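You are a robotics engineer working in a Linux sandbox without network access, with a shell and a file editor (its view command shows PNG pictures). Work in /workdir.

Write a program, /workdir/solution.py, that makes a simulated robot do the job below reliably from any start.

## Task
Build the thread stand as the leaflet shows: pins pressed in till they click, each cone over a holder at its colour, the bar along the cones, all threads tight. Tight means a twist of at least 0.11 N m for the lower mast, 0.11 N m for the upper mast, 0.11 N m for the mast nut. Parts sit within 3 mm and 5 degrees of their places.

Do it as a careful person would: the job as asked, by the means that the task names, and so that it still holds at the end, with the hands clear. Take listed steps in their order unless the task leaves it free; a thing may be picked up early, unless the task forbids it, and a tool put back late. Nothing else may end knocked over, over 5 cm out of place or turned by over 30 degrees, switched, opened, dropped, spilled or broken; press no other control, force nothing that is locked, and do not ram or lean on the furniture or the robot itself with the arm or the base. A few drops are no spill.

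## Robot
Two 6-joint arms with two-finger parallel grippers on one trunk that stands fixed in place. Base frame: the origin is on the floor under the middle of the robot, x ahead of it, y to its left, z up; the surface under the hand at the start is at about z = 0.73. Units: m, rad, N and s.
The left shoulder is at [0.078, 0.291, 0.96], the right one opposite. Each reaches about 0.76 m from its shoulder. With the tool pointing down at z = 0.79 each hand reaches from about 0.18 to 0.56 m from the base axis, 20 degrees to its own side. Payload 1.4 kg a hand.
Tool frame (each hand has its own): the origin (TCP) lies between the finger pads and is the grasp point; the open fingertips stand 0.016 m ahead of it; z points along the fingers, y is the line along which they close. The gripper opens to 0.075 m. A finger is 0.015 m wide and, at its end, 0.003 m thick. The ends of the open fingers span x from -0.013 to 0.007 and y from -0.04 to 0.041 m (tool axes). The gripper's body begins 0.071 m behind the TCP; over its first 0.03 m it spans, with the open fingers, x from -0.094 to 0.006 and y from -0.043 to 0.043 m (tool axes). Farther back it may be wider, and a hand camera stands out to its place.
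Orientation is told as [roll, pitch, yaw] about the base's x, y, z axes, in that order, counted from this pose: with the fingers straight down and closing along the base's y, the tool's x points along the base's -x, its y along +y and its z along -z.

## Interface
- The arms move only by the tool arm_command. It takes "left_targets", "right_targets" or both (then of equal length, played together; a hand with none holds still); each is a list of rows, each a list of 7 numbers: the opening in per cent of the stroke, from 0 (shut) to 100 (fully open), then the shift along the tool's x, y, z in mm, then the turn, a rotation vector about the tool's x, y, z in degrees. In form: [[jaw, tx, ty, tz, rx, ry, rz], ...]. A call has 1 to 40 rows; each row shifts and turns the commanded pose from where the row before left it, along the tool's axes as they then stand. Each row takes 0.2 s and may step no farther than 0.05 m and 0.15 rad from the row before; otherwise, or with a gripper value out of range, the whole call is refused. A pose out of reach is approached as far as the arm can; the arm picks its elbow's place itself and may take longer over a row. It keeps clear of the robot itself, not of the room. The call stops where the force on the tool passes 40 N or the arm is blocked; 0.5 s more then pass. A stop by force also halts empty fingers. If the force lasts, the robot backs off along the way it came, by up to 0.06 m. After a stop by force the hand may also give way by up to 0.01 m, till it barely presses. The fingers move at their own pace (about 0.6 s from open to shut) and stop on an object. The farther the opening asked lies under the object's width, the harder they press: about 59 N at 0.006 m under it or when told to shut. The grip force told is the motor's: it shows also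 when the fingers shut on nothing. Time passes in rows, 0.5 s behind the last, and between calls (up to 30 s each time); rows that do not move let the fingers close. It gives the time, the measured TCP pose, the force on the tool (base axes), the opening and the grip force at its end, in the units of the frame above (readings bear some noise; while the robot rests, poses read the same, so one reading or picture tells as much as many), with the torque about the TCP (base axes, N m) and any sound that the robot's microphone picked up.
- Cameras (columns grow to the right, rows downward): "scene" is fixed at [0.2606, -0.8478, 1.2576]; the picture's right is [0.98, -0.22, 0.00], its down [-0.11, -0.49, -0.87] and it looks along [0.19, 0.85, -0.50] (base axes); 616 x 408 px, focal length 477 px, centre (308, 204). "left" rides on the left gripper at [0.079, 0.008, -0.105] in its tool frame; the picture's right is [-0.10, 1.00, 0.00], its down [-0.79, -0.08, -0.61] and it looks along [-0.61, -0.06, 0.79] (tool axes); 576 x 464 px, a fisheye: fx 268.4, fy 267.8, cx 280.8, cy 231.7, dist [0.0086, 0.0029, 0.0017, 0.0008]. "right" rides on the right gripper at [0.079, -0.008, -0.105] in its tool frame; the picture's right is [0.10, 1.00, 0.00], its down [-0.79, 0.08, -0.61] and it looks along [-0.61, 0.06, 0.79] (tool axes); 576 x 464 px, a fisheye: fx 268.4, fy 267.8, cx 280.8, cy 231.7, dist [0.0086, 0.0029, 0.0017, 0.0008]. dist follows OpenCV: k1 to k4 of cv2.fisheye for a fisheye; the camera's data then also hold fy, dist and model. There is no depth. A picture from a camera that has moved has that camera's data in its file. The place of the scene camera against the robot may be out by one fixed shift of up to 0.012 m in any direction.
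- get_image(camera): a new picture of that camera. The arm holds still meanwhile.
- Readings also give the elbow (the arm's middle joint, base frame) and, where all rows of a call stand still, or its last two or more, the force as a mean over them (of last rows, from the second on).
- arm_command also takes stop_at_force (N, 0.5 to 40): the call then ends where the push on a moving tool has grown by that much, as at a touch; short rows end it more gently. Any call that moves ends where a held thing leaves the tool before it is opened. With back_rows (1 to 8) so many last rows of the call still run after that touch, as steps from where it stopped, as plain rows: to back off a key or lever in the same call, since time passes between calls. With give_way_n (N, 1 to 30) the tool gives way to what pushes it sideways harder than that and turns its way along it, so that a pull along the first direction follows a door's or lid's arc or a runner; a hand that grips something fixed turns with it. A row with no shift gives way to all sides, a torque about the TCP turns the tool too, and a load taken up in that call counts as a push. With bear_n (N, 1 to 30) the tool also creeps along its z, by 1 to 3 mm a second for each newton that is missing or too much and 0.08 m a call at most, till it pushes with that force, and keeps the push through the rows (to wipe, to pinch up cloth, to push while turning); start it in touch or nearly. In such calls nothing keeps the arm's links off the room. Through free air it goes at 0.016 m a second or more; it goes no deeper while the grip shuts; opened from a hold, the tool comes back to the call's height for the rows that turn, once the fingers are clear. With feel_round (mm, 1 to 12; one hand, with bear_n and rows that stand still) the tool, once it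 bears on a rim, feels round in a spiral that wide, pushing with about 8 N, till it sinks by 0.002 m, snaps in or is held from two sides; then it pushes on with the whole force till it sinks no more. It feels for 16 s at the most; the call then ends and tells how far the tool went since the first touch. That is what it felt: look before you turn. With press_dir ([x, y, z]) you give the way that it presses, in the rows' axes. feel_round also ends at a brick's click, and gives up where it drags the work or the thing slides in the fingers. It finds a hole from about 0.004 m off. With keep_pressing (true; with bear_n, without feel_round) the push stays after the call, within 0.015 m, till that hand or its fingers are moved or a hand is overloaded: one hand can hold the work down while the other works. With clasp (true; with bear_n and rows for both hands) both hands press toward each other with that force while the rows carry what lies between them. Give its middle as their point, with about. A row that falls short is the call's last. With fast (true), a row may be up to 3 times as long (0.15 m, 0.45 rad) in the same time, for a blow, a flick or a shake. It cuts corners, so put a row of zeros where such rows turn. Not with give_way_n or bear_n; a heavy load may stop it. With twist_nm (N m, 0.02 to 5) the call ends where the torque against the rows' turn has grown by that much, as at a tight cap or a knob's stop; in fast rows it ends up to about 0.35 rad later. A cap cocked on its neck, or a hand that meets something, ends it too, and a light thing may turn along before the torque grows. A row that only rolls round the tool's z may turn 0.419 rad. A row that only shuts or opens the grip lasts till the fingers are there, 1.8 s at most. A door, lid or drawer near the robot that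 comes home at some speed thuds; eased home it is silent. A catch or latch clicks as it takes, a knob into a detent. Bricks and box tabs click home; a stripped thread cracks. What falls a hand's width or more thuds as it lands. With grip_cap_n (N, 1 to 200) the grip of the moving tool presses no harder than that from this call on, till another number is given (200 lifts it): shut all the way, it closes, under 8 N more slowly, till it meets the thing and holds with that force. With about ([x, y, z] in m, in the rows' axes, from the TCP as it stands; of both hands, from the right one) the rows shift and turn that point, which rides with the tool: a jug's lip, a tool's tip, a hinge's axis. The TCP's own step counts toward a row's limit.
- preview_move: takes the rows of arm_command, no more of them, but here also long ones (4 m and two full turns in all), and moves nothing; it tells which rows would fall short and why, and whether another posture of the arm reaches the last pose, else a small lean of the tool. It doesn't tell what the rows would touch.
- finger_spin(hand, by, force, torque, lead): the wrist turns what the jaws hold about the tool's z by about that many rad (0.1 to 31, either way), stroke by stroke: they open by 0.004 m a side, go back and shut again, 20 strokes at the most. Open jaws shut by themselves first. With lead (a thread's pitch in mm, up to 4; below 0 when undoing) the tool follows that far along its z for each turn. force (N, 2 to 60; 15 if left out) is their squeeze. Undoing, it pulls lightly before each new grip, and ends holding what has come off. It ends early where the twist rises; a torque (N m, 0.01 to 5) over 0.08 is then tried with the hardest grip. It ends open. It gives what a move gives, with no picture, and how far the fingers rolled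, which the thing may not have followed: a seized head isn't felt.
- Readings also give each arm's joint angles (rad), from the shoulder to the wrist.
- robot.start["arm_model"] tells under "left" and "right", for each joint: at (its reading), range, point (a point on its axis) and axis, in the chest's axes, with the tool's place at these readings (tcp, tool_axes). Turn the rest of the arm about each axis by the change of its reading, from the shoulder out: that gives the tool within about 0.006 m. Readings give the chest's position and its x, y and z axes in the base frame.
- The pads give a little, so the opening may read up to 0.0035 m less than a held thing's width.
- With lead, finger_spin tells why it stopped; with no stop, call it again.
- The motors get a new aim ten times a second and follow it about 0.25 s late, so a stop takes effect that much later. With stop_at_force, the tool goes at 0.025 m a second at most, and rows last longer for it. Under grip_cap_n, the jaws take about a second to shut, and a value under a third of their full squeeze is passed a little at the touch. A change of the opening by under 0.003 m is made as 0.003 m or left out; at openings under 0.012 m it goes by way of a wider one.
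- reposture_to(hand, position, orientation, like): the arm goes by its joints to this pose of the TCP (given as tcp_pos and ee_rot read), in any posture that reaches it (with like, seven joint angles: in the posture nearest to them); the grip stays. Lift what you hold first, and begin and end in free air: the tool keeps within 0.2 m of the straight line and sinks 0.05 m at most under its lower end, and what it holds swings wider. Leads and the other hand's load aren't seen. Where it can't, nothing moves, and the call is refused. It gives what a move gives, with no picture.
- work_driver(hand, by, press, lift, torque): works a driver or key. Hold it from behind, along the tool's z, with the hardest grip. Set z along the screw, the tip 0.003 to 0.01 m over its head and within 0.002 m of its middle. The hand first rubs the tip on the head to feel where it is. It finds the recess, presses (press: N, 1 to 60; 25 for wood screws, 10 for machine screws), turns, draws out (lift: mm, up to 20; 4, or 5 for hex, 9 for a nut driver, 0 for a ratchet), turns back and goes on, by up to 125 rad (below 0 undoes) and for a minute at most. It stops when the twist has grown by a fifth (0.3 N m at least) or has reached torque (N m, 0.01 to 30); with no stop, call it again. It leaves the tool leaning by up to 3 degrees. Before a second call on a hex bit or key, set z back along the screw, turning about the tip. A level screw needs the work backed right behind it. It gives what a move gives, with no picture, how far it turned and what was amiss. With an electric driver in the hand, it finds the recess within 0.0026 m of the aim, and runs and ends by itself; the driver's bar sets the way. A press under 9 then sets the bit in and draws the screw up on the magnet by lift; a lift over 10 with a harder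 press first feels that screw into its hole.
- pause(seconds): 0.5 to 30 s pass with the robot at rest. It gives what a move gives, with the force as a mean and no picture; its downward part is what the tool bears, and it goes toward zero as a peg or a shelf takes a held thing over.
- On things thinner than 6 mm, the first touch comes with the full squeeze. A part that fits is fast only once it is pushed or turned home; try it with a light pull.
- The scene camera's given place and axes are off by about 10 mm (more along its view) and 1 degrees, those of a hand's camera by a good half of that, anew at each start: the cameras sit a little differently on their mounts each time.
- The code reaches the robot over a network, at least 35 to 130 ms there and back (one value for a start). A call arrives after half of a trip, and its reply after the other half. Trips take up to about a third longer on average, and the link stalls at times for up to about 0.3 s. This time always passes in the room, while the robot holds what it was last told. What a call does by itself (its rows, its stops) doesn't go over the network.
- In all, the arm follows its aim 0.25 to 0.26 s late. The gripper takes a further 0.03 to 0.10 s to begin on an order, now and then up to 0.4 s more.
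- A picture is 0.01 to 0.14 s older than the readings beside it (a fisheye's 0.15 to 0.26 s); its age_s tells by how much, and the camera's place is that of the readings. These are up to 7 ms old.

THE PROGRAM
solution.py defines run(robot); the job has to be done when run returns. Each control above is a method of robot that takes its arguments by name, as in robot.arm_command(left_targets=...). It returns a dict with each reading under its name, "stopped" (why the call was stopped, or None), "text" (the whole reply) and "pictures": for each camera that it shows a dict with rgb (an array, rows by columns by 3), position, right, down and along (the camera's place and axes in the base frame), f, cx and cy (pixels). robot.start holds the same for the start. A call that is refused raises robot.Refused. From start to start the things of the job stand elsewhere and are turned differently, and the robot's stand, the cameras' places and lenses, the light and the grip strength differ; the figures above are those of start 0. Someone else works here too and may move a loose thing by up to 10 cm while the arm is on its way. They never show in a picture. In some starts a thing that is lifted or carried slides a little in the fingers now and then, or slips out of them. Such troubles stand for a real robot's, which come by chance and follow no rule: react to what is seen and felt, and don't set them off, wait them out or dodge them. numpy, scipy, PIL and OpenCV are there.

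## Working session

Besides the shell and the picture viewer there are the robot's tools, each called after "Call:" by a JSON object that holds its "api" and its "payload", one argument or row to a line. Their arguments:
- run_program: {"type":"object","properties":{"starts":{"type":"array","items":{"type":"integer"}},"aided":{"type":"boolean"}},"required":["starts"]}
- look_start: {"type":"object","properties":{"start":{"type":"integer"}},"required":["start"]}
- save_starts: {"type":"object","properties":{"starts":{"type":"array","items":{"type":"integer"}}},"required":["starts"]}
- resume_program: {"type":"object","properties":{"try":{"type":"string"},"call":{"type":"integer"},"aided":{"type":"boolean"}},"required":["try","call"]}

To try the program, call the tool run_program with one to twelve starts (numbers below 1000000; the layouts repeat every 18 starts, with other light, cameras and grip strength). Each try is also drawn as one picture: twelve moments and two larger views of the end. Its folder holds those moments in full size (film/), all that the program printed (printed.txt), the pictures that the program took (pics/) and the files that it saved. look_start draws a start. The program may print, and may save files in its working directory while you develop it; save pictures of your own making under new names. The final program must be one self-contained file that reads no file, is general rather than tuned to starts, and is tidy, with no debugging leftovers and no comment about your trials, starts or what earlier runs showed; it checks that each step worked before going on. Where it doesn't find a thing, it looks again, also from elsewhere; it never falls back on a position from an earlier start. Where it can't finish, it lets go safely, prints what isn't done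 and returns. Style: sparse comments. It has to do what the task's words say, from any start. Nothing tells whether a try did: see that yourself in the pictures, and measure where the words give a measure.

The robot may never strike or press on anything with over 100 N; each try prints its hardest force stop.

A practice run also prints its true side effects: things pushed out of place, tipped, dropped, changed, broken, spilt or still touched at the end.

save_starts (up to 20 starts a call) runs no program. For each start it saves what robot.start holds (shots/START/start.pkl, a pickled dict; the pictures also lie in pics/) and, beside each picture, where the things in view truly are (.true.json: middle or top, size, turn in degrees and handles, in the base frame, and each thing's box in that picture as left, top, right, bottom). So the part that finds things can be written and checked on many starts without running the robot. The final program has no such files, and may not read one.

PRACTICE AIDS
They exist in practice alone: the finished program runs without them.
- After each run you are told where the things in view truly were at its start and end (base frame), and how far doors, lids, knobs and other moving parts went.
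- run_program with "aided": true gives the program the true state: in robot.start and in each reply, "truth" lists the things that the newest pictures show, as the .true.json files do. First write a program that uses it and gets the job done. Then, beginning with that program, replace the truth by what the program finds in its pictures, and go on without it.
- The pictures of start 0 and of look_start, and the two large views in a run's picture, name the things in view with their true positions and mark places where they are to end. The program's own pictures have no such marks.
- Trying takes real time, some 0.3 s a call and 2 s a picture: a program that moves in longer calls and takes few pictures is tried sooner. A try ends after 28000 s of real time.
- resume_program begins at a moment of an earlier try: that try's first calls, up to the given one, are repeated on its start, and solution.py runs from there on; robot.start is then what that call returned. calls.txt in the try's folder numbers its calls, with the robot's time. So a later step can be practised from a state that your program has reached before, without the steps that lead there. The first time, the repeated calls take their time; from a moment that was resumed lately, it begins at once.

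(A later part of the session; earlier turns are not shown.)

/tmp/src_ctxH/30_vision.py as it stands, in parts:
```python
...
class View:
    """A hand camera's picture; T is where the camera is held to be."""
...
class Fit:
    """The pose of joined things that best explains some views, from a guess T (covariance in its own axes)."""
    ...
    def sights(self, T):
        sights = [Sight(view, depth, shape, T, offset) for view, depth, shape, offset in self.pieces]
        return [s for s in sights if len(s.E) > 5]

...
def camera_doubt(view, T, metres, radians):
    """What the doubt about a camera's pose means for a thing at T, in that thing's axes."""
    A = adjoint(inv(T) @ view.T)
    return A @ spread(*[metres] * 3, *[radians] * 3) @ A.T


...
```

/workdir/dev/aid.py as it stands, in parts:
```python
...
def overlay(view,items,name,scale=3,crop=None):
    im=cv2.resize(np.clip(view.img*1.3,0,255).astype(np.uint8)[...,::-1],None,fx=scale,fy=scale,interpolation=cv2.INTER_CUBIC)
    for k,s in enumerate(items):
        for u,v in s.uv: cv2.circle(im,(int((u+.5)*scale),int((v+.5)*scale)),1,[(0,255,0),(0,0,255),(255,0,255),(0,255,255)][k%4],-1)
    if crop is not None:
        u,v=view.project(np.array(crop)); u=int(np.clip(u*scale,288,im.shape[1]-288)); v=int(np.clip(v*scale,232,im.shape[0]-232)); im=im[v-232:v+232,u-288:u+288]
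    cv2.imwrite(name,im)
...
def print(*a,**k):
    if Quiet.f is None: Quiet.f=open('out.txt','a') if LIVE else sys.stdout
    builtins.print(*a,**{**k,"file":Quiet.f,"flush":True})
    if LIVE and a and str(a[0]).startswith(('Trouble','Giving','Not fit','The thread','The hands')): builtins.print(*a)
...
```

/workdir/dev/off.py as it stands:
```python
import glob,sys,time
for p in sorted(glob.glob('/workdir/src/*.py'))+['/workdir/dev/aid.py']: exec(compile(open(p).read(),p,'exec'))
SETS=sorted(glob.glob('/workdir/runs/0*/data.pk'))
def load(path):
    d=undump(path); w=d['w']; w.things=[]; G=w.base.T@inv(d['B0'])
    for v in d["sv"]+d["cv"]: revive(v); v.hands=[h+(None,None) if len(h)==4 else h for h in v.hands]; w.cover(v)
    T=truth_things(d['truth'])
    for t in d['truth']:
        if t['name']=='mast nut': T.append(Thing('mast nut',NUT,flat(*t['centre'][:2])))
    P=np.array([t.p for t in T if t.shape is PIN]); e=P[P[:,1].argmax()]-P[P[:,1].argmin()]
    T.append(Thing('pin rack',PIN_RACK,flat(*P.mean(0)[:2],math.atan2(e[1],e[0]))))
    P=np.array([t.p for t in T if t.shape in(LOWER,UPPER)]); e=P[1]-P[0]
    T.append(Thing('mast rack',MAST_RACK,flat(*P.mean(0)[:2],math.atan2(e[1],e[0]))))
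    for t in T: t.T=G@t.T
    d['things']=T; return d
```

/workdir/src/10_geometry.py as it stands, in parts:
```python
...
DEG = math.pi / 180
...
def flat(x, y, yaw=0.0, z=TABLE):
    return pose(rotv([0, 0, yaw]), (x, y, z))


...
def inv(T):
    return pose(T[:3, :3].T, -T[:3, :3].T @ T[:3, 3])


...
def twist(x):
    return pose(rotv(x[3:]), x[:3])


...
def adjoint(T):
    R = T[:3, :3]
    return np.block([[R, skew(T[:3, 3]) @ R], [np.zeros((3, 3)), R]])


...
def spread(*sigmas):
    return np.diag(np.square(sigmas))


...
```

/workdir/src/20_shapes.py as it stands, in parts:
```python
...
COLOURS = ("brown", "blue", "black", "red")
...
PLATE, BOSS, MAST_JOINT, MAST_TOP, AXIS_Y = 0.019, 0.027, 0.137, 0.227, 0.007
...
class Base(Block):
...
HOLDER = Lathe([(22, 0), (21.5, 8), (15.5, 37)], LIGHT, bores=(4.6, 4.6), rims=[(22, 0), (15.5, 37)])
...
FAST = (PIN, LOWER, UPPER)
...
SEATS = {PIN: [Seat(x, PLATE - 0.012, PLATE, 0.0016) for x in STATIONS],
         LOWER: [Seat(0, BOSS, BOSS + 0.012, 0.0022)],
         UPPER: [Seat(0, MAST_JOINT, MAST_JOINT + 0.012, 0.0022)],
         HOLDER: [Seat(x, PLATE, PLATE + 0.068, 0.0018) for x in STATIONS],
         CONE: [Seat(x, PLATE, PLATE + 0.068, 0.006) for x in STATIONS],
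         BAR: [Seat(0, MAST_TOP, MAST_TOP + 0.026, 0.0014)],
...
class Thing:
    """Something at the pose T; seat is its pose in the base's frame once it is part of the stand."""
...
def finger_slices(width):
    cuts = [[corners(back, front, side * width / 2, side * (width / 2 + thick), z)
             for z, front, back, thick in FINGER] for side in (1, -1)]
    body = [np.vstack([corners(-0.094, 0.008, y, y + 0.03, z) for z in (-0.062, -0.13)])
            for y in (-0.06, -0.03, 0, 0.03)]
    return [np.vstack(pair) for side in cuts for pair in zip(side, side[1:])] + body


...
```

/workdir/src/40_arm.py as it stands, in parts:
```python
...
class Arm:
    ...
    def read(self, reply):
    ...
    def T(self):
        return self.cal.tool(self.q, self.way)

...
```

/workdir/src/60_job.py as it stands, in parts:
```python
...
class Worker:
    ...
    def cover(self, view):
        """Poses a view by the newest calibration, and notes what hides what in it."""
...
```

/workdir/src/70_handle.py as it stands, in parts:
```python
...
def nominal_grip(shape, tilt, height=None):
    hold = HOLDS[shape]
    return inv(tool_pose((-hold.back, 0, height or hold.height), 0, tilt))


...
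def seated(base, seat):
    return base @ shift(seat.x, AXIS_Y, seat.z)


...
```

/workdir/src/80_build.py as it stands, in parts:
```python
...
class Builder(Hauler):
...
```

View /workdir/runs/055_start220/film.png

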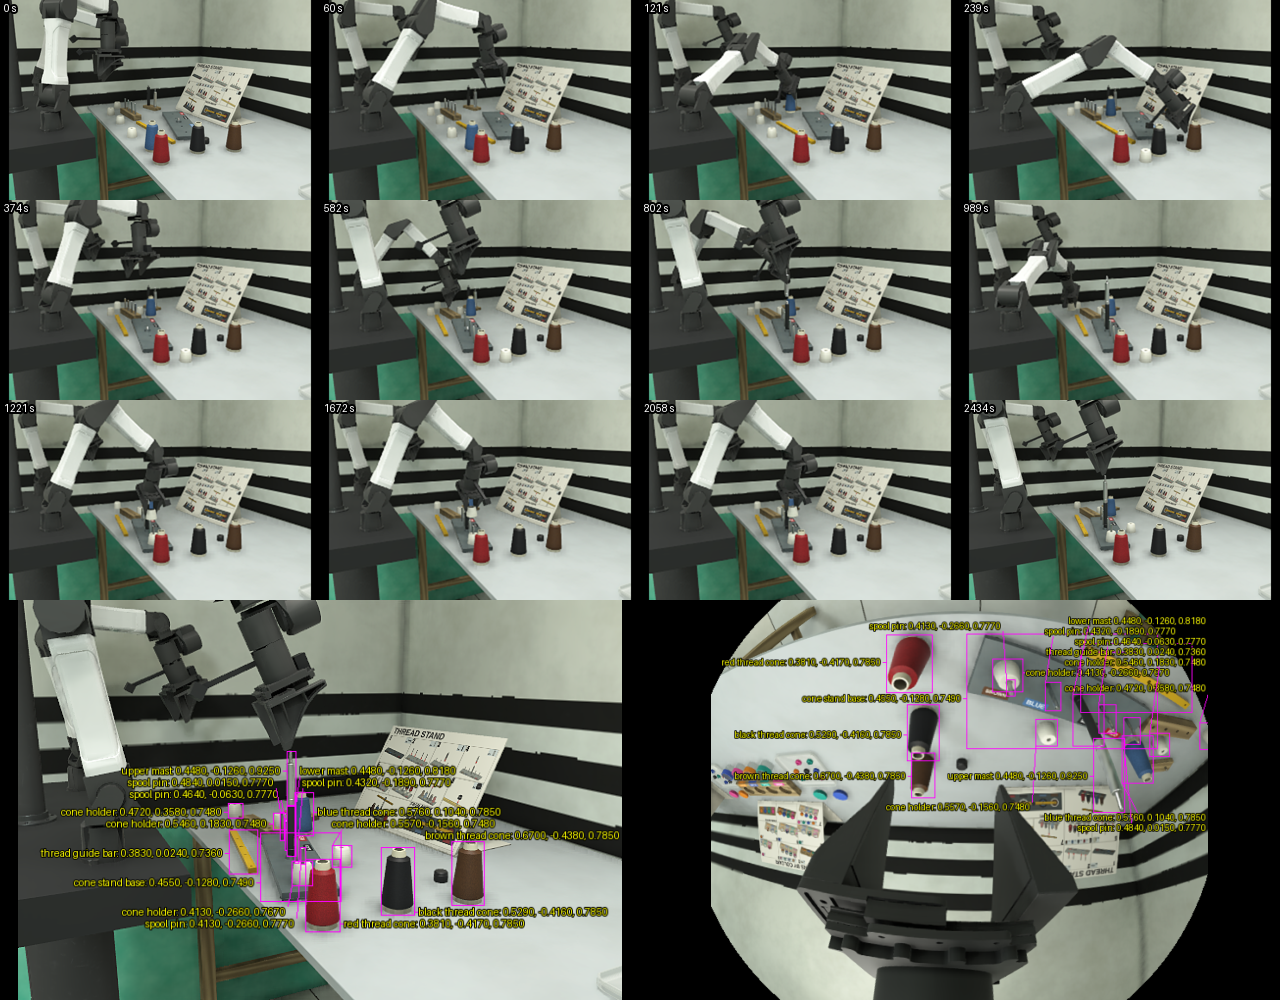

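```bash
cd /workdir && python3 - <<'EOF'
import cv2,numpy as np,json
d='runs/055_start220/pics/'
n=['601_right','608_right','616_right','618_left','650_right','653_left','766_right','768_left','928_right','930_left','1071_right','1112_left']
ims=[]
for k in n:
    im=cv2.imread(d+k+'.png'); im=cv2.resize(im[40:330,110:470],None,fx=1.3,fy=1.3,interpolation=cv2.INTER_CUBIC); cv2.putText(im,k,(10,30),0,.8,(0,255,255),2); ims.append(im)
cv2.imwrite('v/s220.png',np.vstack([np.hstack(ims[k:k+4]) for k in (0,4,8)]))
EOF
awk '$2>1060 && $2<1240' runs/055_start220/calls.txt | awk '{printf "%s:%s%s ", $1,$2,($4=="arm_command"?"":$4)}'
```

```text
570:1060.2 571:1061.5 572:1063.0 573:1064.4 574:1066.0 575:1066.0get_image 576:1070.5 577:1070.5get_image 578:1074.8 579:1077.3 580:1078.6 581:1079.6 582:1080.6 583:1081.5 584:1082.5 585:1083.9 586:1085.3 587:1086.7 588:1088.0 589:1089.4 590:1090.4 591:1091.7 592:1093.1 593:1094.5 594:1096.3 595:1096.3get_image 596:1100.6 597:1100.7get_image 598:1104.7 599:1107.1 600:1108.5 601:1109.4 602:1110.8 603:1112.2 604:1113.5 605:1114.9 606:1116.3 607:1117.2 608:1118.2 609:1119.2 610:1120.3 611:1121.5 612:1122.9 613:1124.2 614:1125.6 615:1127.0 616:1127.9 617:1128.9 618:1129.9 619:1130.9 620:1132.6 621:1134.0 622:1135.4 623:1136.7 624:1138.1 625:1139.5 626:1140.5 627:1141.4 628:1142.4 629:1143.8 630:1145.1 631:1146.5 632:1148.1 633:1148.2get_image 634:1152.5 635:1152.5get_image 636:1156.5 637:1158.9 638:1160.3 639:1161.3 640:1162.2 641:1163.2 642:1164.4 643:1165.8 644:1167.2 645:1168.5 646:1169.9 647:1170.9 648:1171.8 649:1172.8 650:1173.8 651:1175.2 652:1176.5 653:1177.9 654:1179.3 655:1180.7 656:1181.7 657:1182.6 658:1183.6 659:1184.5 660:1186.3 661:1187.7 662:1189.0 663:1190.4 664:1191.8 665:1193.2 666:1194.1 667:1195.1 668:1196.1 669:1197.7 670:1199.0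 671:1200.4 672:1202.0 673:1202.0get_image 674:1206.3 675:1206.3get_image 676:1210.3 677:1212.6 678:1214.0 679:1215.3 680:1216.7 681:1218.1 682:1219.6 683:1221.4 684:1222.8 685:1224.1 686:1225.5 687:1226.9 688:1228.3 689:1229.7 690:1231.0 691:1232.4 692:1234.0 693:1235.4 694:1236.7 695:1238.1 
```

View /workdir/v/s220.png

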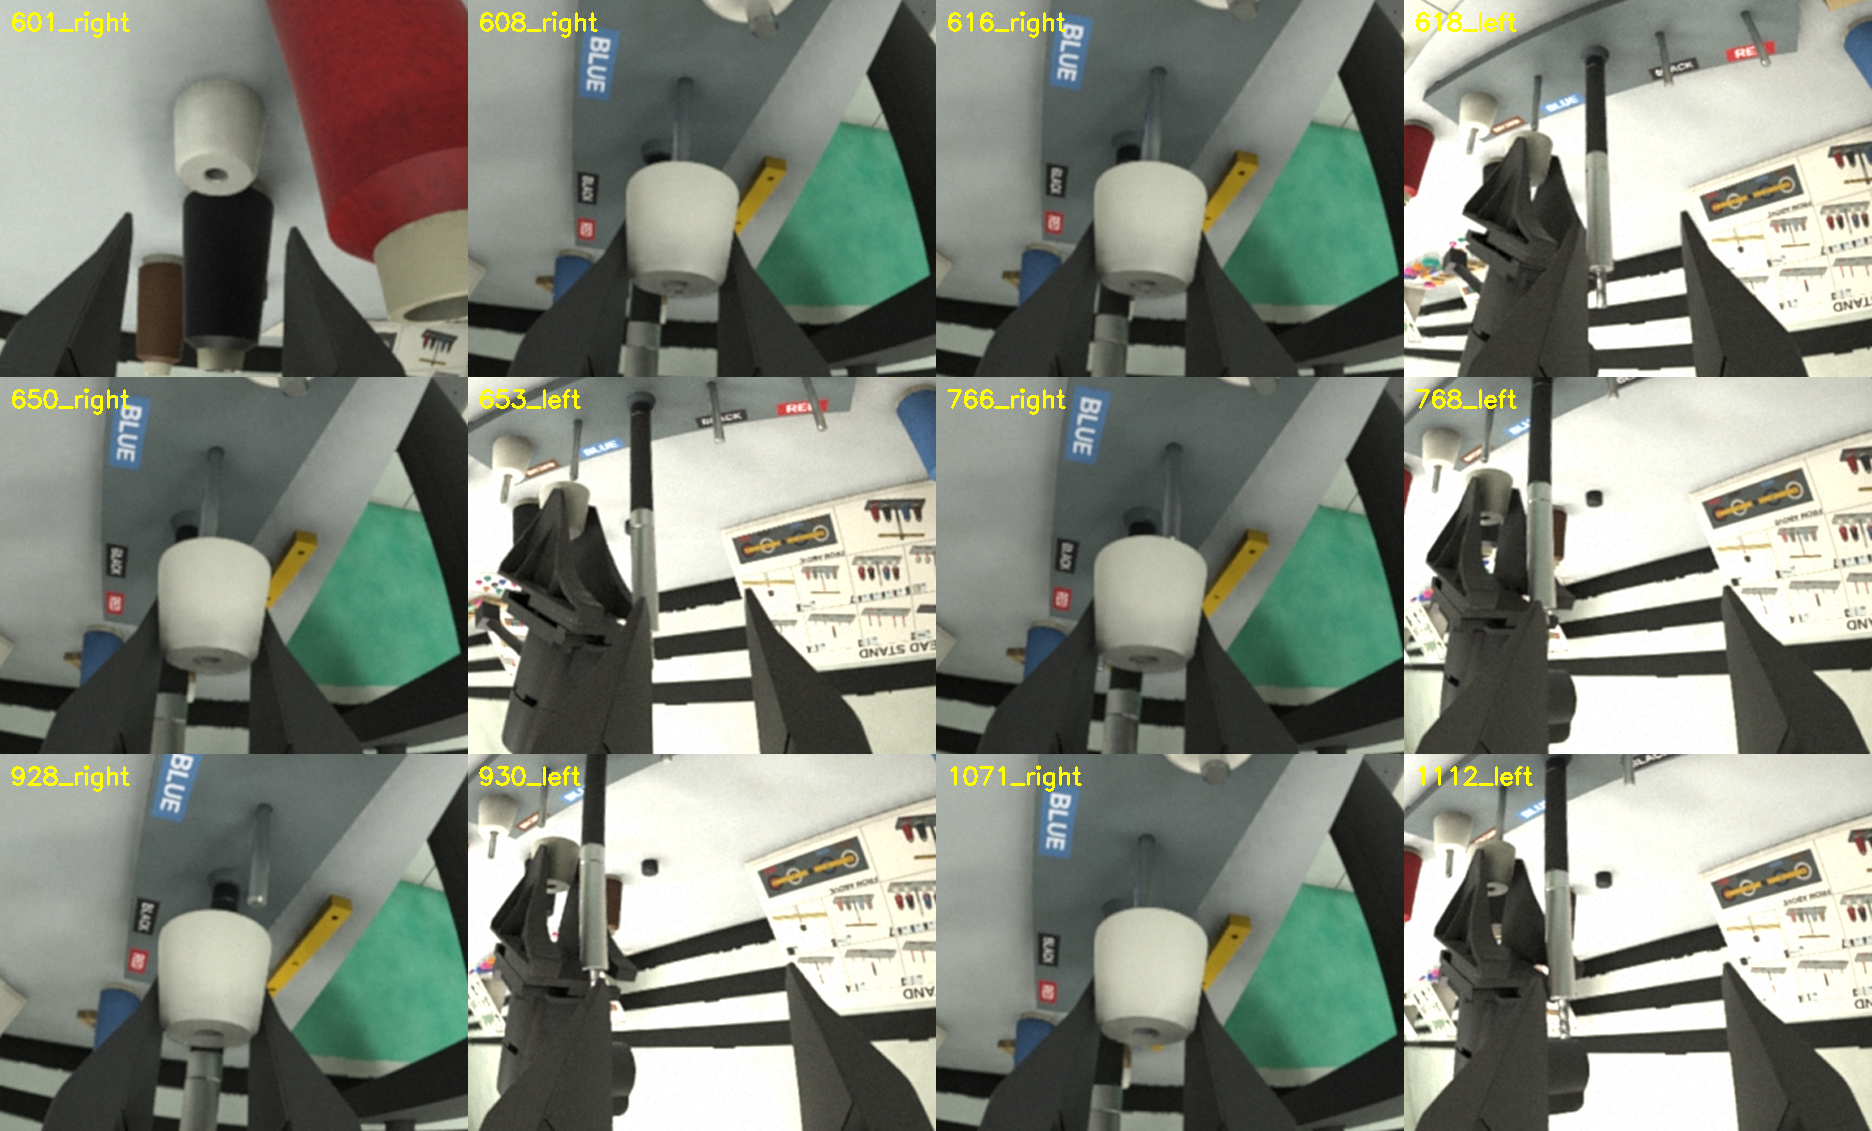

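```bash
cd /workdir && cat dev/pics.py; cat > dev/t54.py <<'EOF'
exec(open('/workdir/dev/off.py').read())
import json
d='/workdir/runs/055_start220/pics/'
def V(k):
    j=json.load(open(d+k+'.json')); j['rgb']=cv2.imread(d+k+'.png')[...,::-1].copy(); return View(j)
st=pickle.load(open('/workdir/shots/4/start.pkl','rb'))
class R: start=st; Refused=KeyError
w=Builder(R); arm=w.right
base=Thing('base',Base(),flat(.455,-.128,76*DEG)); base.shape.order=COLOURS; base.shape.filled={0,1,2,3}
parts=[Thing('p',sh,seated(base.T,s),np.eye(4)) for sh in FAST for s in SEATS[sh]]
rel=None
for k in sys.argv[1:]:
    v=V(k+'_right'); T=v.T@inv(arm.cal.nominal); v.cover('hand',T,finger_slices(.038))
    tilt=math.atan2(norm(T[:2,2]),-T[2,2])
    h=Thing('h',HOLDER,T@nominal_grip(HOLDER,tilt))
    A=adjoint(inv(nominal_grip(HOLDER,tilt)))
    f=max((Fit([v],[h],h.T@twist([0,0,dz,0,p,0]),spread(.003,.003,.003,.03,.08,.001)) for p in(-.2,0,.2) for dz in (-.005,0,.005)),key=lambda f:f.merit)
    h.T=f.T; v.cover(h,h.T,HOLDER.slices)
    best=None; rng=np.random.default_rng(0)
    for n in range(25 if rel is None else 3):
        g=base.T if rel is None else rel
        if rel is None: g=v.T@twist(rng.normal(size=6)*[.008,.008,.008,.03,.03,.03])@inv(v.T)@g
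        for s in (1,.5,.3):
            b=Fit([v],[base]+parts,g,camera_doubt(v,g,.005*s*(1+n%3),.015*s)); g=b.T
        if best is None or b.merit>best.merit: best=b
    rel=best.T
    X=inv(best.T)@h.T
    print(k,'tilt %.2f'%tilt,'holder %.2f n%d'%(f.score,f.count),'base %.2f n%d'%(best.score,best.count),'foot-pin',(X[:3,3]-(-.065,AXIS_Y,PLATE+.068))*1e3,'axis',X[:3,2]/DEG,'grip',(inv(T)@h.T)[:3,3]*1e3,(inv(T)@h.T)[:3,2],flush=True)
    overlay(v,f.sights(f.T)+best.sights(best.T),'/workdir/v/o%s.png'%k,2)
EOF
python3 dev/t54.py 608 616 630 650 689 730 766 779 820 862 928 940 1071 1124 1237 1249
```

```text
exec(open('/workdir/dev/off.py').read())
import json,os
class R0: start={}; Refused=KeyError
def from_pics(run,ck,n=16):
    """the worker at a trouble's checkpoint and the next n hand pictures"""
    d=glob.glob(f'/workdir/runs/{run}')[0]; w=restore(R0,f'{d}/{ck}.ck',Builder)
    ts=sorted(int(os.path.basename(p)[1:-3]) for p in glob.glob(d+'/t*.ck')); files=sorted(glob.glob(d+'/pics/*.png'),key=lambda p:int(os.path.basename(p).split('_')[0]))
    sc=[i for i,p in enumerate(files) if 'scene' in p]; k=sc[len(sc)-len(ts)+ts.index(int(ck[1:]))]; views=[]
    for p in files[k+1:k+1+n]:
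        j=json.load(open(p[:-3]+'json')); j['rgb']=cv2.imread(p)[...,::-1].copy(); v=View(j); a=w.left if 'left' in p else w.right
        v.arm,v.q,v.way=a,a.kin.ik(v.T@inv(a.cal.nominal)),0.; v.hands=[(a,v.q,0.,.075,None,None)]; views.append(v)
    return w,views
def load_view(w,p):
    j=json.load(open(p[:-3]+'json')); j['rgb']=cv2.imread(p)[...,::-1].copy(); v=View(j); a=w.left if 'left' in p else w.right
    v.arm,v.q,v.way=a,a.kin.ik(v.T@inv(a.cal.nominal)),0.; v.hands=[(a,v.q,0.,.075,None,None)]; return v
def multi(s):
    d=f'/workdir/runs/038_start{s}'; Thing.fallen=False; Thing.under=[]; Worker.earlier=[]; Base.size=.2
    w0=restore(R0,d+'/drawn.ck',Builder); n=sum('get_image' in l and int(l[1:].split()[0])<=w0.robot.n for l in open(d+'/log.txt') if l[0]=='#')
    files=[p for p in sorted(glob.glob(d+'/pics/*.png'),key=lambda p:int(os.path.basename(p).split('_')[0])) if not os.path.basename(p).startswith('000')]
    early=[load_view(w0,p) for p in files[n-8:n]]
    for v in early: w0.cover(v)
    D=undump(d+'/drops.pk'); w=D['w']; views=D['views'][:16]
    for v in views: revive(v)
    b=[t for t in D['last'] if 'base' in t['name']][0]; G=w.base.T@inv(flat(*b['centre'][:2],b['yaw']*DEG))
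    truth=list(D['last'])+[t for t in D['truth'] if 'nut' in t['name']][-1:]
    w.robot=type('R',(),dict(n=0,known={})); w.dropped=set(); w.earlier=early
    return w,views,[(t['name'],tf(G,t['centre']),t['tilt']) for t in truth]
def pic_of(d,call):
    """the picture taken by this call of the run"""
    n=sum(' get_image ' in l and int(l[1:].split()[0])<=call for l in open(d+'/log.txt') if l[0]=='#')
    files=[p for p in sorted(glob.glob(d+'/pics/*.png'),key=lambda p:int(os.path.basename(p).split('_')[0])) if not os.path.basename(p).startswith('000')]
    return files[n-1]
def state_at(d,call):
    import re
    cks=[(int(m.group(2)),m.group(1)) for m in re.finditer(r'checkpoint (\S+) call (\d+)',open(d+'/out.txt').read()) if int(m.group(2))<=call]
    return restore(R0,f'{d}/{max(cks)[1]}.ck',Builder)
608 tilt 0.50 holder 0.65 n74 base 0.61 n338 foot-pin [-10.13  -0.03  12.9 ] axis [ 0.63 -1.4  57.28] grip [15.09 -4.17 18.05] [-0.49 -0.01 -0.87]
616 tilt 0.51 holder 0.69 n74 base 0.64 n335 foot-pin [-4.43 -0.23 14.71] axis [ 0.21 -0.78 57.29] grip [15.15 -4.2  18.02] [-0.49 -0.01 -0.87]
630 tilt 0.50 holder 0.68 n74 base 0.64 n338 foot-pin [-8.44  0.12 15.2 ] axis [ 0.66 -0.88 57.29] grip [15.17 -4.19 18.08] [-0.49 -0.02 -0.87]
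650 tilt 0.49 holder 0.68 n74 base 0.64 n328 foot-pin [-6.43  2.5  14.86] axis [ 0.81 -1.   57.28] grip [15.32 -4.21 18.09] [-0.49 -0.02 -0.87]
689 tilt 0.49 holder 0.70 n74 base 0.61 n341 foot-pin [-6.09 -2.33 16.46] axis [ 0.73 -0.71 57.29] grip [15.49 -4.18 17.91] [-0.48 -0.01 -0.88]
730 tilt 0.48 holder 0.68 n74 base 0.64 n337 foot-pin [-6.38 -1.81 13.85] axis [ 1.46 -1.42 57.26] grip [15.69 -4.2  17.99] [-0.49 -0.01 -0.87]
766 tilt 0.50 holder 0.68 n74 base 0.63 n362 foot-pin [-1.72 -8.46 16.06] axis [-0.19 -1.38 57.28] grip [15.68 -4.16 18.24] [-0.48 -0.02 -0.88]
779 tilt 0.46 holder 0.69 n74 base 0.65 n344 foot-pin [-7.36 -1.69 18.09] axis [ 2.7  -2.74 57.17] grip [15.96 -4.25 18.29] [-0.49 -0.01 -0.87]
820 tilt 0.49 holder 0.65 n74 base 0.61 n320 foot-pin [-5.37  1.23  1.93] axis [ 3.06  0.15 57.21] grip [16.16 -4.29 19.87] [-0.52  0.   -0.86]
862 tilt 0.48 holder 0.65 n74 base 0.63 n328 foot-pin [-7.43  2.33 13.3 ] axis [ 2.73 -0.51 57.23] grip [16.3  -4.26 19.28] [-0.5  -0.01 -0.87]
928 tilt 0.53 holder 0.61 n74 base 0.65 n369 foot-pin [  7.94 -15.33  19.31] axis [ 0.82  2.77 57.22] grip [16.7  -4.32 20.23] [-0.52 -0.   -0.85]
940 tilt 0.48 holder 0.66 n74 base 0.67 n344 foot-pin [-0.64 -3.56 19.2 ] axis [ 1.51 -1.72 57.25] grip [16.75 -4.31 18.38] [-0.48  0.   -0.88]
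1071 tilt 0.47 holder 0.72 n74 base 0.66 n316 foot-pin [-8.95  2.77  6.99] axis [ 1.92 -0.76 57.26] grip [17.36 -4.31 19.08] [-0.48  0.   -0.87]
1124 tilt 0.48 holder 0.68 n74 base 0.66 n317 foot-pin [-8.63  2.45  3.47] axis [ 0.78 -0.03 57.29] grip [17.42 -4.38 19.12] [-0.47  0.01 -0.88]
1237 tilt 0.53 holder 0.73 n75 base 0.66 n356 foot-pin [  5.64 -14.95  22.73] axis [-1.99  1.81 57.23] grip [18.18 -4.31 18.65] [-0.48 -0.01 -0.88]
1249 tilt 0.45 holder 0.72 n75 base 0.66 n359 foot-pin [-5.33 -5.49 19.62] axis [ 3.38 -2.01 57.16] grip [18.4  -4.28 18.74] [-0.49 -0.   -0.87]
```

```bash
cd /workdir && md5sum solution.py /tmp/final_v3.py && wc -l solution.py src/* && ls runs | tail -20
```

```text
e97193d951c5f38e8cdcf032c1c527ed  solution.py
e97193d951c5f38e8cdcf032c1c527ed  /tmp/final_v3.py
  2739 solution.py
   181 src/10_geometry.py
   277 src/20_shapes.py
   224 src/30_vision.py
   183 src/35_finding.py
   308 src/40_arm.py
   111 src/50_plan.py
   377 src/60_job.py
   333 src/70_handle.py
   225 src/72_fallen.py
   150 src/75_haul.py
   408 src/80_build.py
  5516 total
053_start206
054_start207
054_start208
054_start209
054_start210
054_start211
054_start212
054_start213
054_start214
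054_start215
055_start216
055_start217
055_start218
055_start219
055_start220
055_start221
055_start222
055_start223
055_start224
tmp
```

```bash
cd /workdir && cat src/80_build.py
```

```text
# ---------------------------------------------------------------- the job

class Mating:
    """A held part at its mate. Heights count from origin, which lies on the mate's axis under the base."""

    def __init__(self, arm, origin, heading):
        self.arm, self.origin, self.heading = arm, origin, heading
        self.spot, self.home, self.insist = np.zeros(3), False, True

    @property
    def foot(self):
        return self.arm.grip[:3, 3]

    @property
    def place(self):
        return tf(self.arm.T, self.foot) - self.origin

    def at(self, z):
        return hand_pose(self.arm.grip, self.origin + self.spot + z * UP, self.heading)

    def press(self, z, force):
        self.arm.bear(self.at(z), self.foot, -force * UP)

    def press_in(self, seat):
        """Presses a pin harder and harder, the hardest only if it gives; tells whether it has clicked in."""
        heights = []
        for force in (9, 12, 14, 16, 18, 21):
            stuck = force > 16 and np.ptp(heights) < 0.0025 and not self.insist
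            if self.home or stuck or self.place[2] < seat.z - 0.008:
                break
            self.press(self.place[2] - 0.002, force)
            dev_note(self.arm, "press", force, self.place * 1000, self.arm.force)  #dev
            self.home = "snap" in self.arm.text or "click" in self.arm.text
            heights.append(self.place[2])
        return self.home

    def has_sunk(self, seat, rim):
        """Presses on a part that seems to have found its mate, whose rim is at this height; tells whether it has."""
        arm = self.arm
        if arm.held.shape is not PIN:
            depth = min(seat.entry - seat.z - THREADED.get(arm.held.shape, 0), 0.01)
            if self.place[2] > seat.entry - 0.8 * depth:
                self.press(seat.entry - depth, 4)
            dev_note(arm, "sunk", (self.place[2] - seat.entry) * 1000, depth * 1000)  #dev
            return self.place[2] < rim - 0.68 * depth
        if self.press_in(seat):
            return True
        arm.grip = arm.grip @ shift(0, 0, np.clip(seat.entry - 0.007 - self.place[2], 0, 0.008))
        return False


class Builder(Hauler):
    turned = 0.0

    def frame_in(self, view):
        """The base's pose as the hand that took this view sees it, if enough of it shows."""
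        fit = self.refit(self.base, view, 0.002, 0.01)
        return fit.T if fit.score > 0.3 else self.base.T

    def mating(self, arm, frame, seat, heading):
        if arm.held.shape is BAR:
            heading += wrap(yaw_of(frame) - heading, math.pi)
        return Mating(arm, tf(frame, (seat.x, AXIS_Y, seat.entry)) - seat.entry * UP, heading)

    def sight_seat(self, arm, seat, heading, doubtful):
        """Looks at the held part and at the stand."""
        view = self.look(arm)
        self.regard_held(arm, view, doubtful)
        self.cover(view)
        return self.mating(arm, self.sight(self.base, view), seat, heading)

    def offer(self, arm, seat):
        """Brings the held part onto its mate, trying the likeliest spots in turn till it sinks."""
        thing, over = arm.held, hover(arm.held.shape, seat)
        goal, force = seated(self.base.T, seat), 6.5 if arm.held.shape is PIN else 4.3
        heading = self.placing(arm, thing, arm.grip, goal, over)[1]
        if heading is None:
            self.set_aside(thing, self.handy(), seat=seat)
            raise Trouble(f"the {thing.name} has to be taken anew")
        axes = rotv([0, 0, heading])[:, :2]
        peek = axes[:, 1] * 0.035 * (thing.shape is BAR) * (1 if arm is self.right else -1)
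        self.visit(arm, hand_pose(arm.grip, goal[:3, 3] + over * UP + peek, heading))

        grid = np.mgrid[-0.007:0.0071:0.0005, -0.005:0.0051:0.0005].reshape(2, -1).T
        chance = np.exp(-0.5 * ((grid / (0.002, 0.0012)) ** 2).sum(1))
        catch = 1 / (1 + (norm(grid[:, None] - grid, axis=-1) / seat.play) ** 6)
        aim, drift, rim = np.zeros(2), np.array([-0.0005, 0]), seat.entry
        mating, tried = None, 0
        for attempt in range(14):
            if mating is None:
                mating = self.sight_seat(arm, seat, heading, attempt + self.attempt > 0)
                mating.spot, mating.insist = axes @ (aim - drift), self.attempt > 0
                arm.slide(mating.at(seat.entry + 0.009), learn=attempt == 0)
            mating.spot = axes @ (aim - drift)
            arm.slide(mating.at(seat.entry + 0.0035))
            arm.settle(mating.at(seat.entry + 0.0025), min(0.4 * seat.play, 0.002), mating.foot, tries=4)
            arm.slide(mating.at(seat.entry - max(seat.play, 0.002)), 0.002, learn=False)
            for push in (0.6 * force, force):
                if rim - 0.003 < mating.place[2] < seat.entry + 0.005:
                    mating.press(seat.entry - 0.003, push)
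            there, mating.spot, height = mating.place @ axes, mating.place * LEVEL, mating.place[2]
            dev_note(self, "peck", attempt, aim * 1000, there * 1000, (height - seat.entry) * 1000, arm.force[2])  #dev
            low = height < rim - 0.003
            if low and norm(there) < seat.play + 0.008 and mating.has_sunk(seat, rim):
                return mating
            if thing.shape is PIN and mating.place[2] < seat.z - 0.008:
                self.abandon(arm)
            if height < seat.entry + 0.003 and norm(there - aim) < 0.006:
                chance *= 1 - (0.6 if low else 0.85) * catch[norm(grid - there, axis=1).argmin()]
                drift += 0.3 * (there - aim)
                aim, tried = grid[(catch @ chance).argmax()], tried + 1
                rim = max(rim, min(height + 0.0005, seat.entry + 0.0015))
                if tried % 4 and not low:
                    arm.slide(mating.at(seat.entry + 0.005), learn=False)
                    continue
            arm.slide(mating.at(max(mating.place[2], seat.entry) + 0.014), learn=False)
            mating = None
        if thing.name in self.dropped:
            self.abandon(arm)
        raise Trouble(f"the {thing.name} doesn't find its place")

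    def abandon(self, arm):
        """Lays down a part that sits wrongly in the fingers, to be found and taken anew."""
        thing = arm.held
        self.back_off(arm, 0.07)
        self.lay_down(arm)
        raise Slip(thing, "sat wrongly in the fingers")

    def bring(self, name, seat):
        """Gets a part of this name into a hand and onto its mate."""
        goal, rise = seated(self.base.T, seat), hover(KINDS[name].shape, seat)
        for arm in self.arms:
            if arm.held and arm.held.name == name:
                return self.offer(self.take_up(arm.held) if arm.held.fallen else arm, seat)
        self.empty_hands()
        parts = self.loose(name)
        if not parts:
            raise Trouble(f"the {name} isn't in sight")
        begun, fallen = [t for t in parts if self.on_mate(t)], [t for t in parts if t.fallen]
        if fallen and not begun:
            self.turned = 0.0
            return self.offer(self.take_up(fallen[0]), seat)
        plan = self.plan(begun or parts, goal, rise)
        dev_note(self, "plan", plan.merit, plan.arm and (plan.arm.name, plan.thing.name, tilt_of(plan.grip), yaw_of(plan.T)))  #dev
        if plan.merit < 0.3 and not begun:
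            part = max(parts, key=lambda t: self.plan([t]).merit)
            spot, there = (None, None) if part.relayed else self.parking(part, (part.p + self.handy()) / 2, seat=seat)
            if spot is not None:
                self.pick(there)
                self.put_down(there.arm, spot)
                plan = self.plan([part], goal, rise)
            if plan.arm is None:
                part.fallen = part.relayed = True
                return self.bring(name, seat)
        if plan.arm is None:
            raise Trouble(f"the {name} can't be taken to its place")
        if not begun:
            self.turned = 0.0
            self.pick(plan)
            return self.offer(plan.arm, seat)
        view = self.grasp(plan)
        if plan.thing.shape not in (CONE, BAR):
            return Mating(plan.arm, plan.thing.p * LEVEL + TABLE * UP, yaw_of(plan.T))
        plan.arm.slide(raised(plan.arm.T, 0.005), 0.004, learn=False)
        return self.mating(plan.arm, self.frame_in(view), seat, yaw_of(plan.T))

    def screw_on(self, mating, seat):
        """Turns the held part clockwise, stroke by stroke, till it is tight. Ends with the fingers open round it."""
        arm, thing = mating.arm, mating.arm.held
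        thread, gape = THREADED[thing.shape], HOLDS[thing.shape].across + 0.018
        mating.press(seat.z + thread, 4)
        dev_note(self, "on thread", (mating.place[2] - seat.z) * 1000)  #dev
        p, before = mating.origin + mating.place, self.turned
        grip = arm.grip @ shift(0, 0, -0.002 * (thing.shape is NUT))
        first, last = self.swing(self.room_at(arm, thing, p, alone=False, width=gape), grip, p)
        middle, stops = (first + last) / 2, 0

        def heading():
            return middle + wrap(yaw_of(arm.T @ grip) - middle)

        def arc(end, sink):
            begin = heading()
            return arm.postures([hand_pose(grip, p - sink * UP, h)
                                 for h in np.linspace(begin, end, int(abs(end - begin) / 0.12) + 2)[1:]])

        while stops < 2:
            if self.turned - before > thread / PITCH + 2.5:
                raise Trouble(f"the {thing.name} doesn't get tight")
            begin, sink = heading(), min(self.turned * PITCH, 0.004) - min(before * PITCH, 0.004)
            ran = arm.follow(arc(last, sink + 0.002 * (thing.shape is NUT and self.turned == before)), 0.03,
                             push=(grip[:3, 3], -1.0 * UP), twist_nm=TWIST)
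            stroke = begin - heading()
            self.turned += max(stroke, 0) / (2 * math.pi)
            stops = 0 if ran or "torque grew" not in arm.text else stops + 1 if stroke < 0.35 else 1
            if not ran or self.turned - before < 0.6: dev_note(self, "stroke %.2f %.2f" % (stroke, self.turned), ran, arm.moment, arm.force, (tf(arm.T @ grip, (0, 0, 0)) - p) * 1000)  #dev
            arm.set_jaw(gape)
            back = [first, max(middle + 0.25, min(heading(), first)), middle][stops]
            arm.follow(arc(back, sink), 0.04)
            if stops < 2:
                ready, near = hand_pose(grip, p - sink * UP, back), 0.003 if thing.shape is NUT else 0.004
                if arm.settle(ready, near, tries=6, upright=1) > near + 0.003:
                    raise Trouble(f"the {arm.name} hand doesn't get back round the {thing.name}")
                arm.set_jaw(0)
        if self.turned < thread / PITCH - 1.2:
            raise Trouble(f"the {thing.name} jams on its thread")

    def let_down(self, mating, seat):
        """Lowers a part to its seat; a cone has play there, and is let go just over it with its axis on the pin's."""
        arm, cone = mating.arm, mating.arm.held.shape is CONE
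        if cone:
            mating.spot = np.zeros(3)
        arm.slide(mating.at(seat.z + 0.004), 0.006, learn=cone)
        if cone:
            arm.settle(mating.at(seat.z + 0.002), 0.0006, mating.foot)
        for force, slack in ((2, 0.0035 if cone else -1), (4, 0.0035 if cone else 0.002)):
            if mating.place[2] > seat.z + slack:
                mating.press(seat.z - 0.001, force)
        dev_note(self, "down", (mating.place - seat.z * UP) * 1000, arm.force)  #dev

    def examine(self, thing, view, seat):
        """How well a part shows at its seat, and how far it is off: along the table and turned."""
        T = self.frame_in(view) @ seat
        cov = level_spread(T, 0.002, 0.0003, 0.003, 0.05)
        fit = Fit([view], [thing], T, cov + camera_doubt(view, T, 0.0003, 0.001))
        off = untwist(inv(T) @ fit.T)
        dev_fit(self, "left %s" % (off * MM), thing, view, fit)  #dev
        return fit.score, off

    def mount(self, name, seat):
        """One step of the leaflet."""
        shape, place = KINDS[name].shape, seated(np.eye(4), seat)
        if any(t.name == name and t.seat is not None and np.allclose(t.seat, place) for t in self.things):
            return
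        self.pending = name, seat
        for tries_left in (2, 1, 0):
            mating = self.bring(name, seat)
            arm, thing = mating.arm, mating.arm.held
            if shape in (LOWER, UPPER) and inv(arm.grip)[2, 3] > HOLDS[shape].height + 0.012:
                mating.press(seat.z + 0.004, 4)
                self.release(arm)
                thing.T = flat(*mating.origin[:2], 0, thing.p[2])
                mating = self.bring(name, seat)
                arm = mating.arm
            if shape in THREADED:
                self.screw_on(mating, seat)
            elif shape is not PIN:
                self.let_down(mating, seat)
            elif not mating.press_in(seat) and mating.place[2] > seat.z + 0.002:
                raise Trouble("a pin doesn't click in")
            self.release(arm)
            thing.T = self.base.T @ place
            self.base.shape.filled |= {k for k, x in enumerate(STATIONS) if x == seat.x}
            score, off = self.examine(thing, self.look(arm), place)
            if score < 0.25 and not mating.home or shape is HOLDER and norm(off[:2]) > 0.004:
                raise Trouble(f"the {name} isn't seen in its place")
            askew = shape is CONE and norm(off[:2]) > 0.0018 or shape is BAR and abs(off[5]) > 2 * DEG
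            if not askew or not tries_left:
                break
            thing.T = thing.T @ flat(off[0], off[1], off[5], 0)
        thing.seat, self.pending = place, None
        self.move_base(self.base.T)

    def bar_turn(self, bar):
        """By how much the fitted bar is turned off the line of the cones, seen by both hands from above."""
        views = []
        for arm in self.arms:
            self.rest(self.other(arm))
            arm.jaw, wish = STROKE, arm.bearing(bar.p)
            q = self.vantage(arm, bar, lambda way: math.cos(way - wish), 0.17)
            if q is not None:
                self.go(arm, q)
                views.append(self.look(arm))
        found = []
        for view in views:
            T = self.frame_in(view) @ bar.seat
            cov = level_spread(T, 0.002, 0.0005, 0.003, 0.05) + camera_doubt(view, T, 0.0005, 0.002)
            fits = [Fit([view], [bar], T @ flat(0, 0, turn * DEG, 0), cov) for turn in range(-90, 90, 6)]
            fit = max(fits, key=lambda f: f.merit)
            dev_fit(self, "bar", bar, view, fit)  #dev
            found += [(fit.score, wrap(yaw_of(inv(T) @ fit.T), math.pi))] * int(fit.score > 0.3)
        dev_note(self, "bar turn", [(round(s, 2), round(t / DEG, 1)) for s, t in found])  #dev
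        if not found:
            raise Trouble("the bar isn't seen on the mast")
        return np.average([turn for _, turn in found], weights=[score ** 2 for score, _ in found])

    def turn_back(self, bar, turn):
        """Turns the fitted bar about the mast towards its place, as far as a hand gets with it."""
        bar.T = self.base.T @ bar.seat @ flat(0, 0, turn, 0)
        spring = math.copysign(3 * DEG, turn)
        for rest in np.arange(4) * turn / 4 - spring:
            plan = self.plan([bar], self.base.T @ bar.seat @ flat(0, 0, rest, 0), 0.012)
            if plan.arm:
                break
        else:
            raise Trouble("the bar can't be turned back")
        arm, start = plan.arm, yaw_of(plan.T)
        end = start + wrap(yaw_of(self.frame_in(self.grasp(plan))) + rest - start, math.pi)
        poses = [hand_pose(arm.grip, bar.p, heading) for heading in np.linspace(start, end, 9)[1:]]
        arm.follow(arm.postures(poses), 0.008, learn=False)
        arm.settle(poses[-1], 0.001, arm.grip[:3, 3])
        dev_note(self, "turned back", rest / DEG, wrap(yaw_of(arm.T @ arm.grip) - end) / DEG, arm.moment, arm.force)  #dev
        self.release(arm)

    def true_up(self):
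        """Checks that the nut has left the bar along the cones; if not, turns it back and tightens the nut again."""
        last = "mast nut", SEATS[NUT][0]
        for allowed in (2.5, 3, 3.5, 4, 4.5):
            self.mount(*last)
            bar, nut = ([t for t in self.things if t.shape is shape][0] for shape in (BAR, NUT))
            turn = self.bar_turn(bar)
            if -4.5 * DEG < turn < allowed * DEG:
                return
            if turn < 0:
                break  # turning the clamped bar anticlockwise would undo the mast
            self.pending, nut.seat = last, None
            self.turn_back(bar, turn)
        raise Trouble("the bar doesn't stay along the cones")

    def steps(self):
        """The leaflet's steps in their order; in each row the places farthest from the parts come first."""
        leftward = sorted(range(4), key=lambda k: tf(self.base.T, (STATIONS[k], 0, 0))[1])
        return [*(("spool pin", SEATS[PIN][k]) for k in leftward),
                ("lower mast", SEATS[LOWER][0]), ("upper mast", SEATS[UPPER][0]),
                *(("cone holder", SEATS[HOLDER][k]) for k in leftward),
                *((f"{self.base.shape.order[k]} thread cone", SEATS[CONE][k]) for k in leftward[::-1]),
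                ("thread guide bar", SEATS[BAR][0]), ("mast nut", SEATS[NUT][0])]

    def stand_back(self):
        """Gets the hands out of whatever they were doing; a part that isn't on its mate stays in its hand."""
        for arm in self.arms:
            if arm.held:
                arm.held.T = arm.T @ arm.grip
            if arm.held and (arm.jaw or arm.held.seat is not None or self.on_mate(arm.held)):
                self.release(arm)
            elif self.room(arm).clearance(arm.q)[0] < 0.02:
                if not arm.held and arm.jaw < 0.02:
                    arm.set_jaw(min(arm.width + 0.02, STROKE))
                self.back_off(arm, 0.05)

    def persist(self, action, *arguments):
        """Does a step; after any trouble it stands back, looks at everything anew and tries again."""
        self.left.barred, self.right.barred = [], []
        for self.attempt in range(6):
            try:
                if self.attempt:
                    self.stand_back()
                    if self.ground is not None:
                        self.take_stock()
                        self.tidy()
                return action(*arguments)
            except SETBACKS as trouble:
                print(f"Trouble: {trouble}.")
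                if isinstance(trouble, Slip) and trouble.part.seat is None:
                    self.dropped.add(trouble.part.name)
                    self.things = [t for t in self.things if t is not trouble.part]
                dev_trouble(self)  #dev
        raise Trouble("trying again didn't help")

    def get_bearings(self):
        self.find_base()
        self.calibrate(6, 3)
        self.take_stock()

    def finish(self):
        self.stand_back()
        self.empty_hands()
        for arm in self.arms:
            self.rest(arm)

    def build(self):
        """Gives the parts that could not be fitted."""
        todo = None
        try:
            self.persist(self.get_bearings)
            dev_mark(self, "bearings")  #dev
            with contextlib.suppress(Trouble):
                self.persist(self.draw_in)
                if self.bar_tilt(self.base.T) > 0.8:
                    self.persist(self.draw_in)
            dev_mark(self, "drawn")  #dev
            self.persist(self.calibrate, 5, 1.5)
            self.persist(self.take_stock)
            with contextlib.suppress(Trouble):
                self.persist(self.look_ahead)
            todo = self.steps()
            while todo:
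                dev_mark(self, "s%d" % (16 - len(todo)), todo[0][0])  #dev
                self.persist(self.mount, *todo[0])
                todo.pop(0)
            todo = [("thread guide bar", SEATS[BAR][0])]
            dev_mark(self, "s16")  #dev
            self.persist(self.true_up)
            todo = []
        except SETBACKS as trouble:
            print(f"Giving up: {trouble}.")
        try:
            self.finish()
        except SETBACKS as trouble:
            print(f"The hands are not at rest: {trouble}.")
        return ["all parts"] if todo is None else [name for name, _ in todo]


def run(robot):
    robot = Proxy(robot)  #dev
    left = Builder(robot).build()
    print("Not fitted: " + ", ".join(left) + "." if left else "The thread stand is built.")
```

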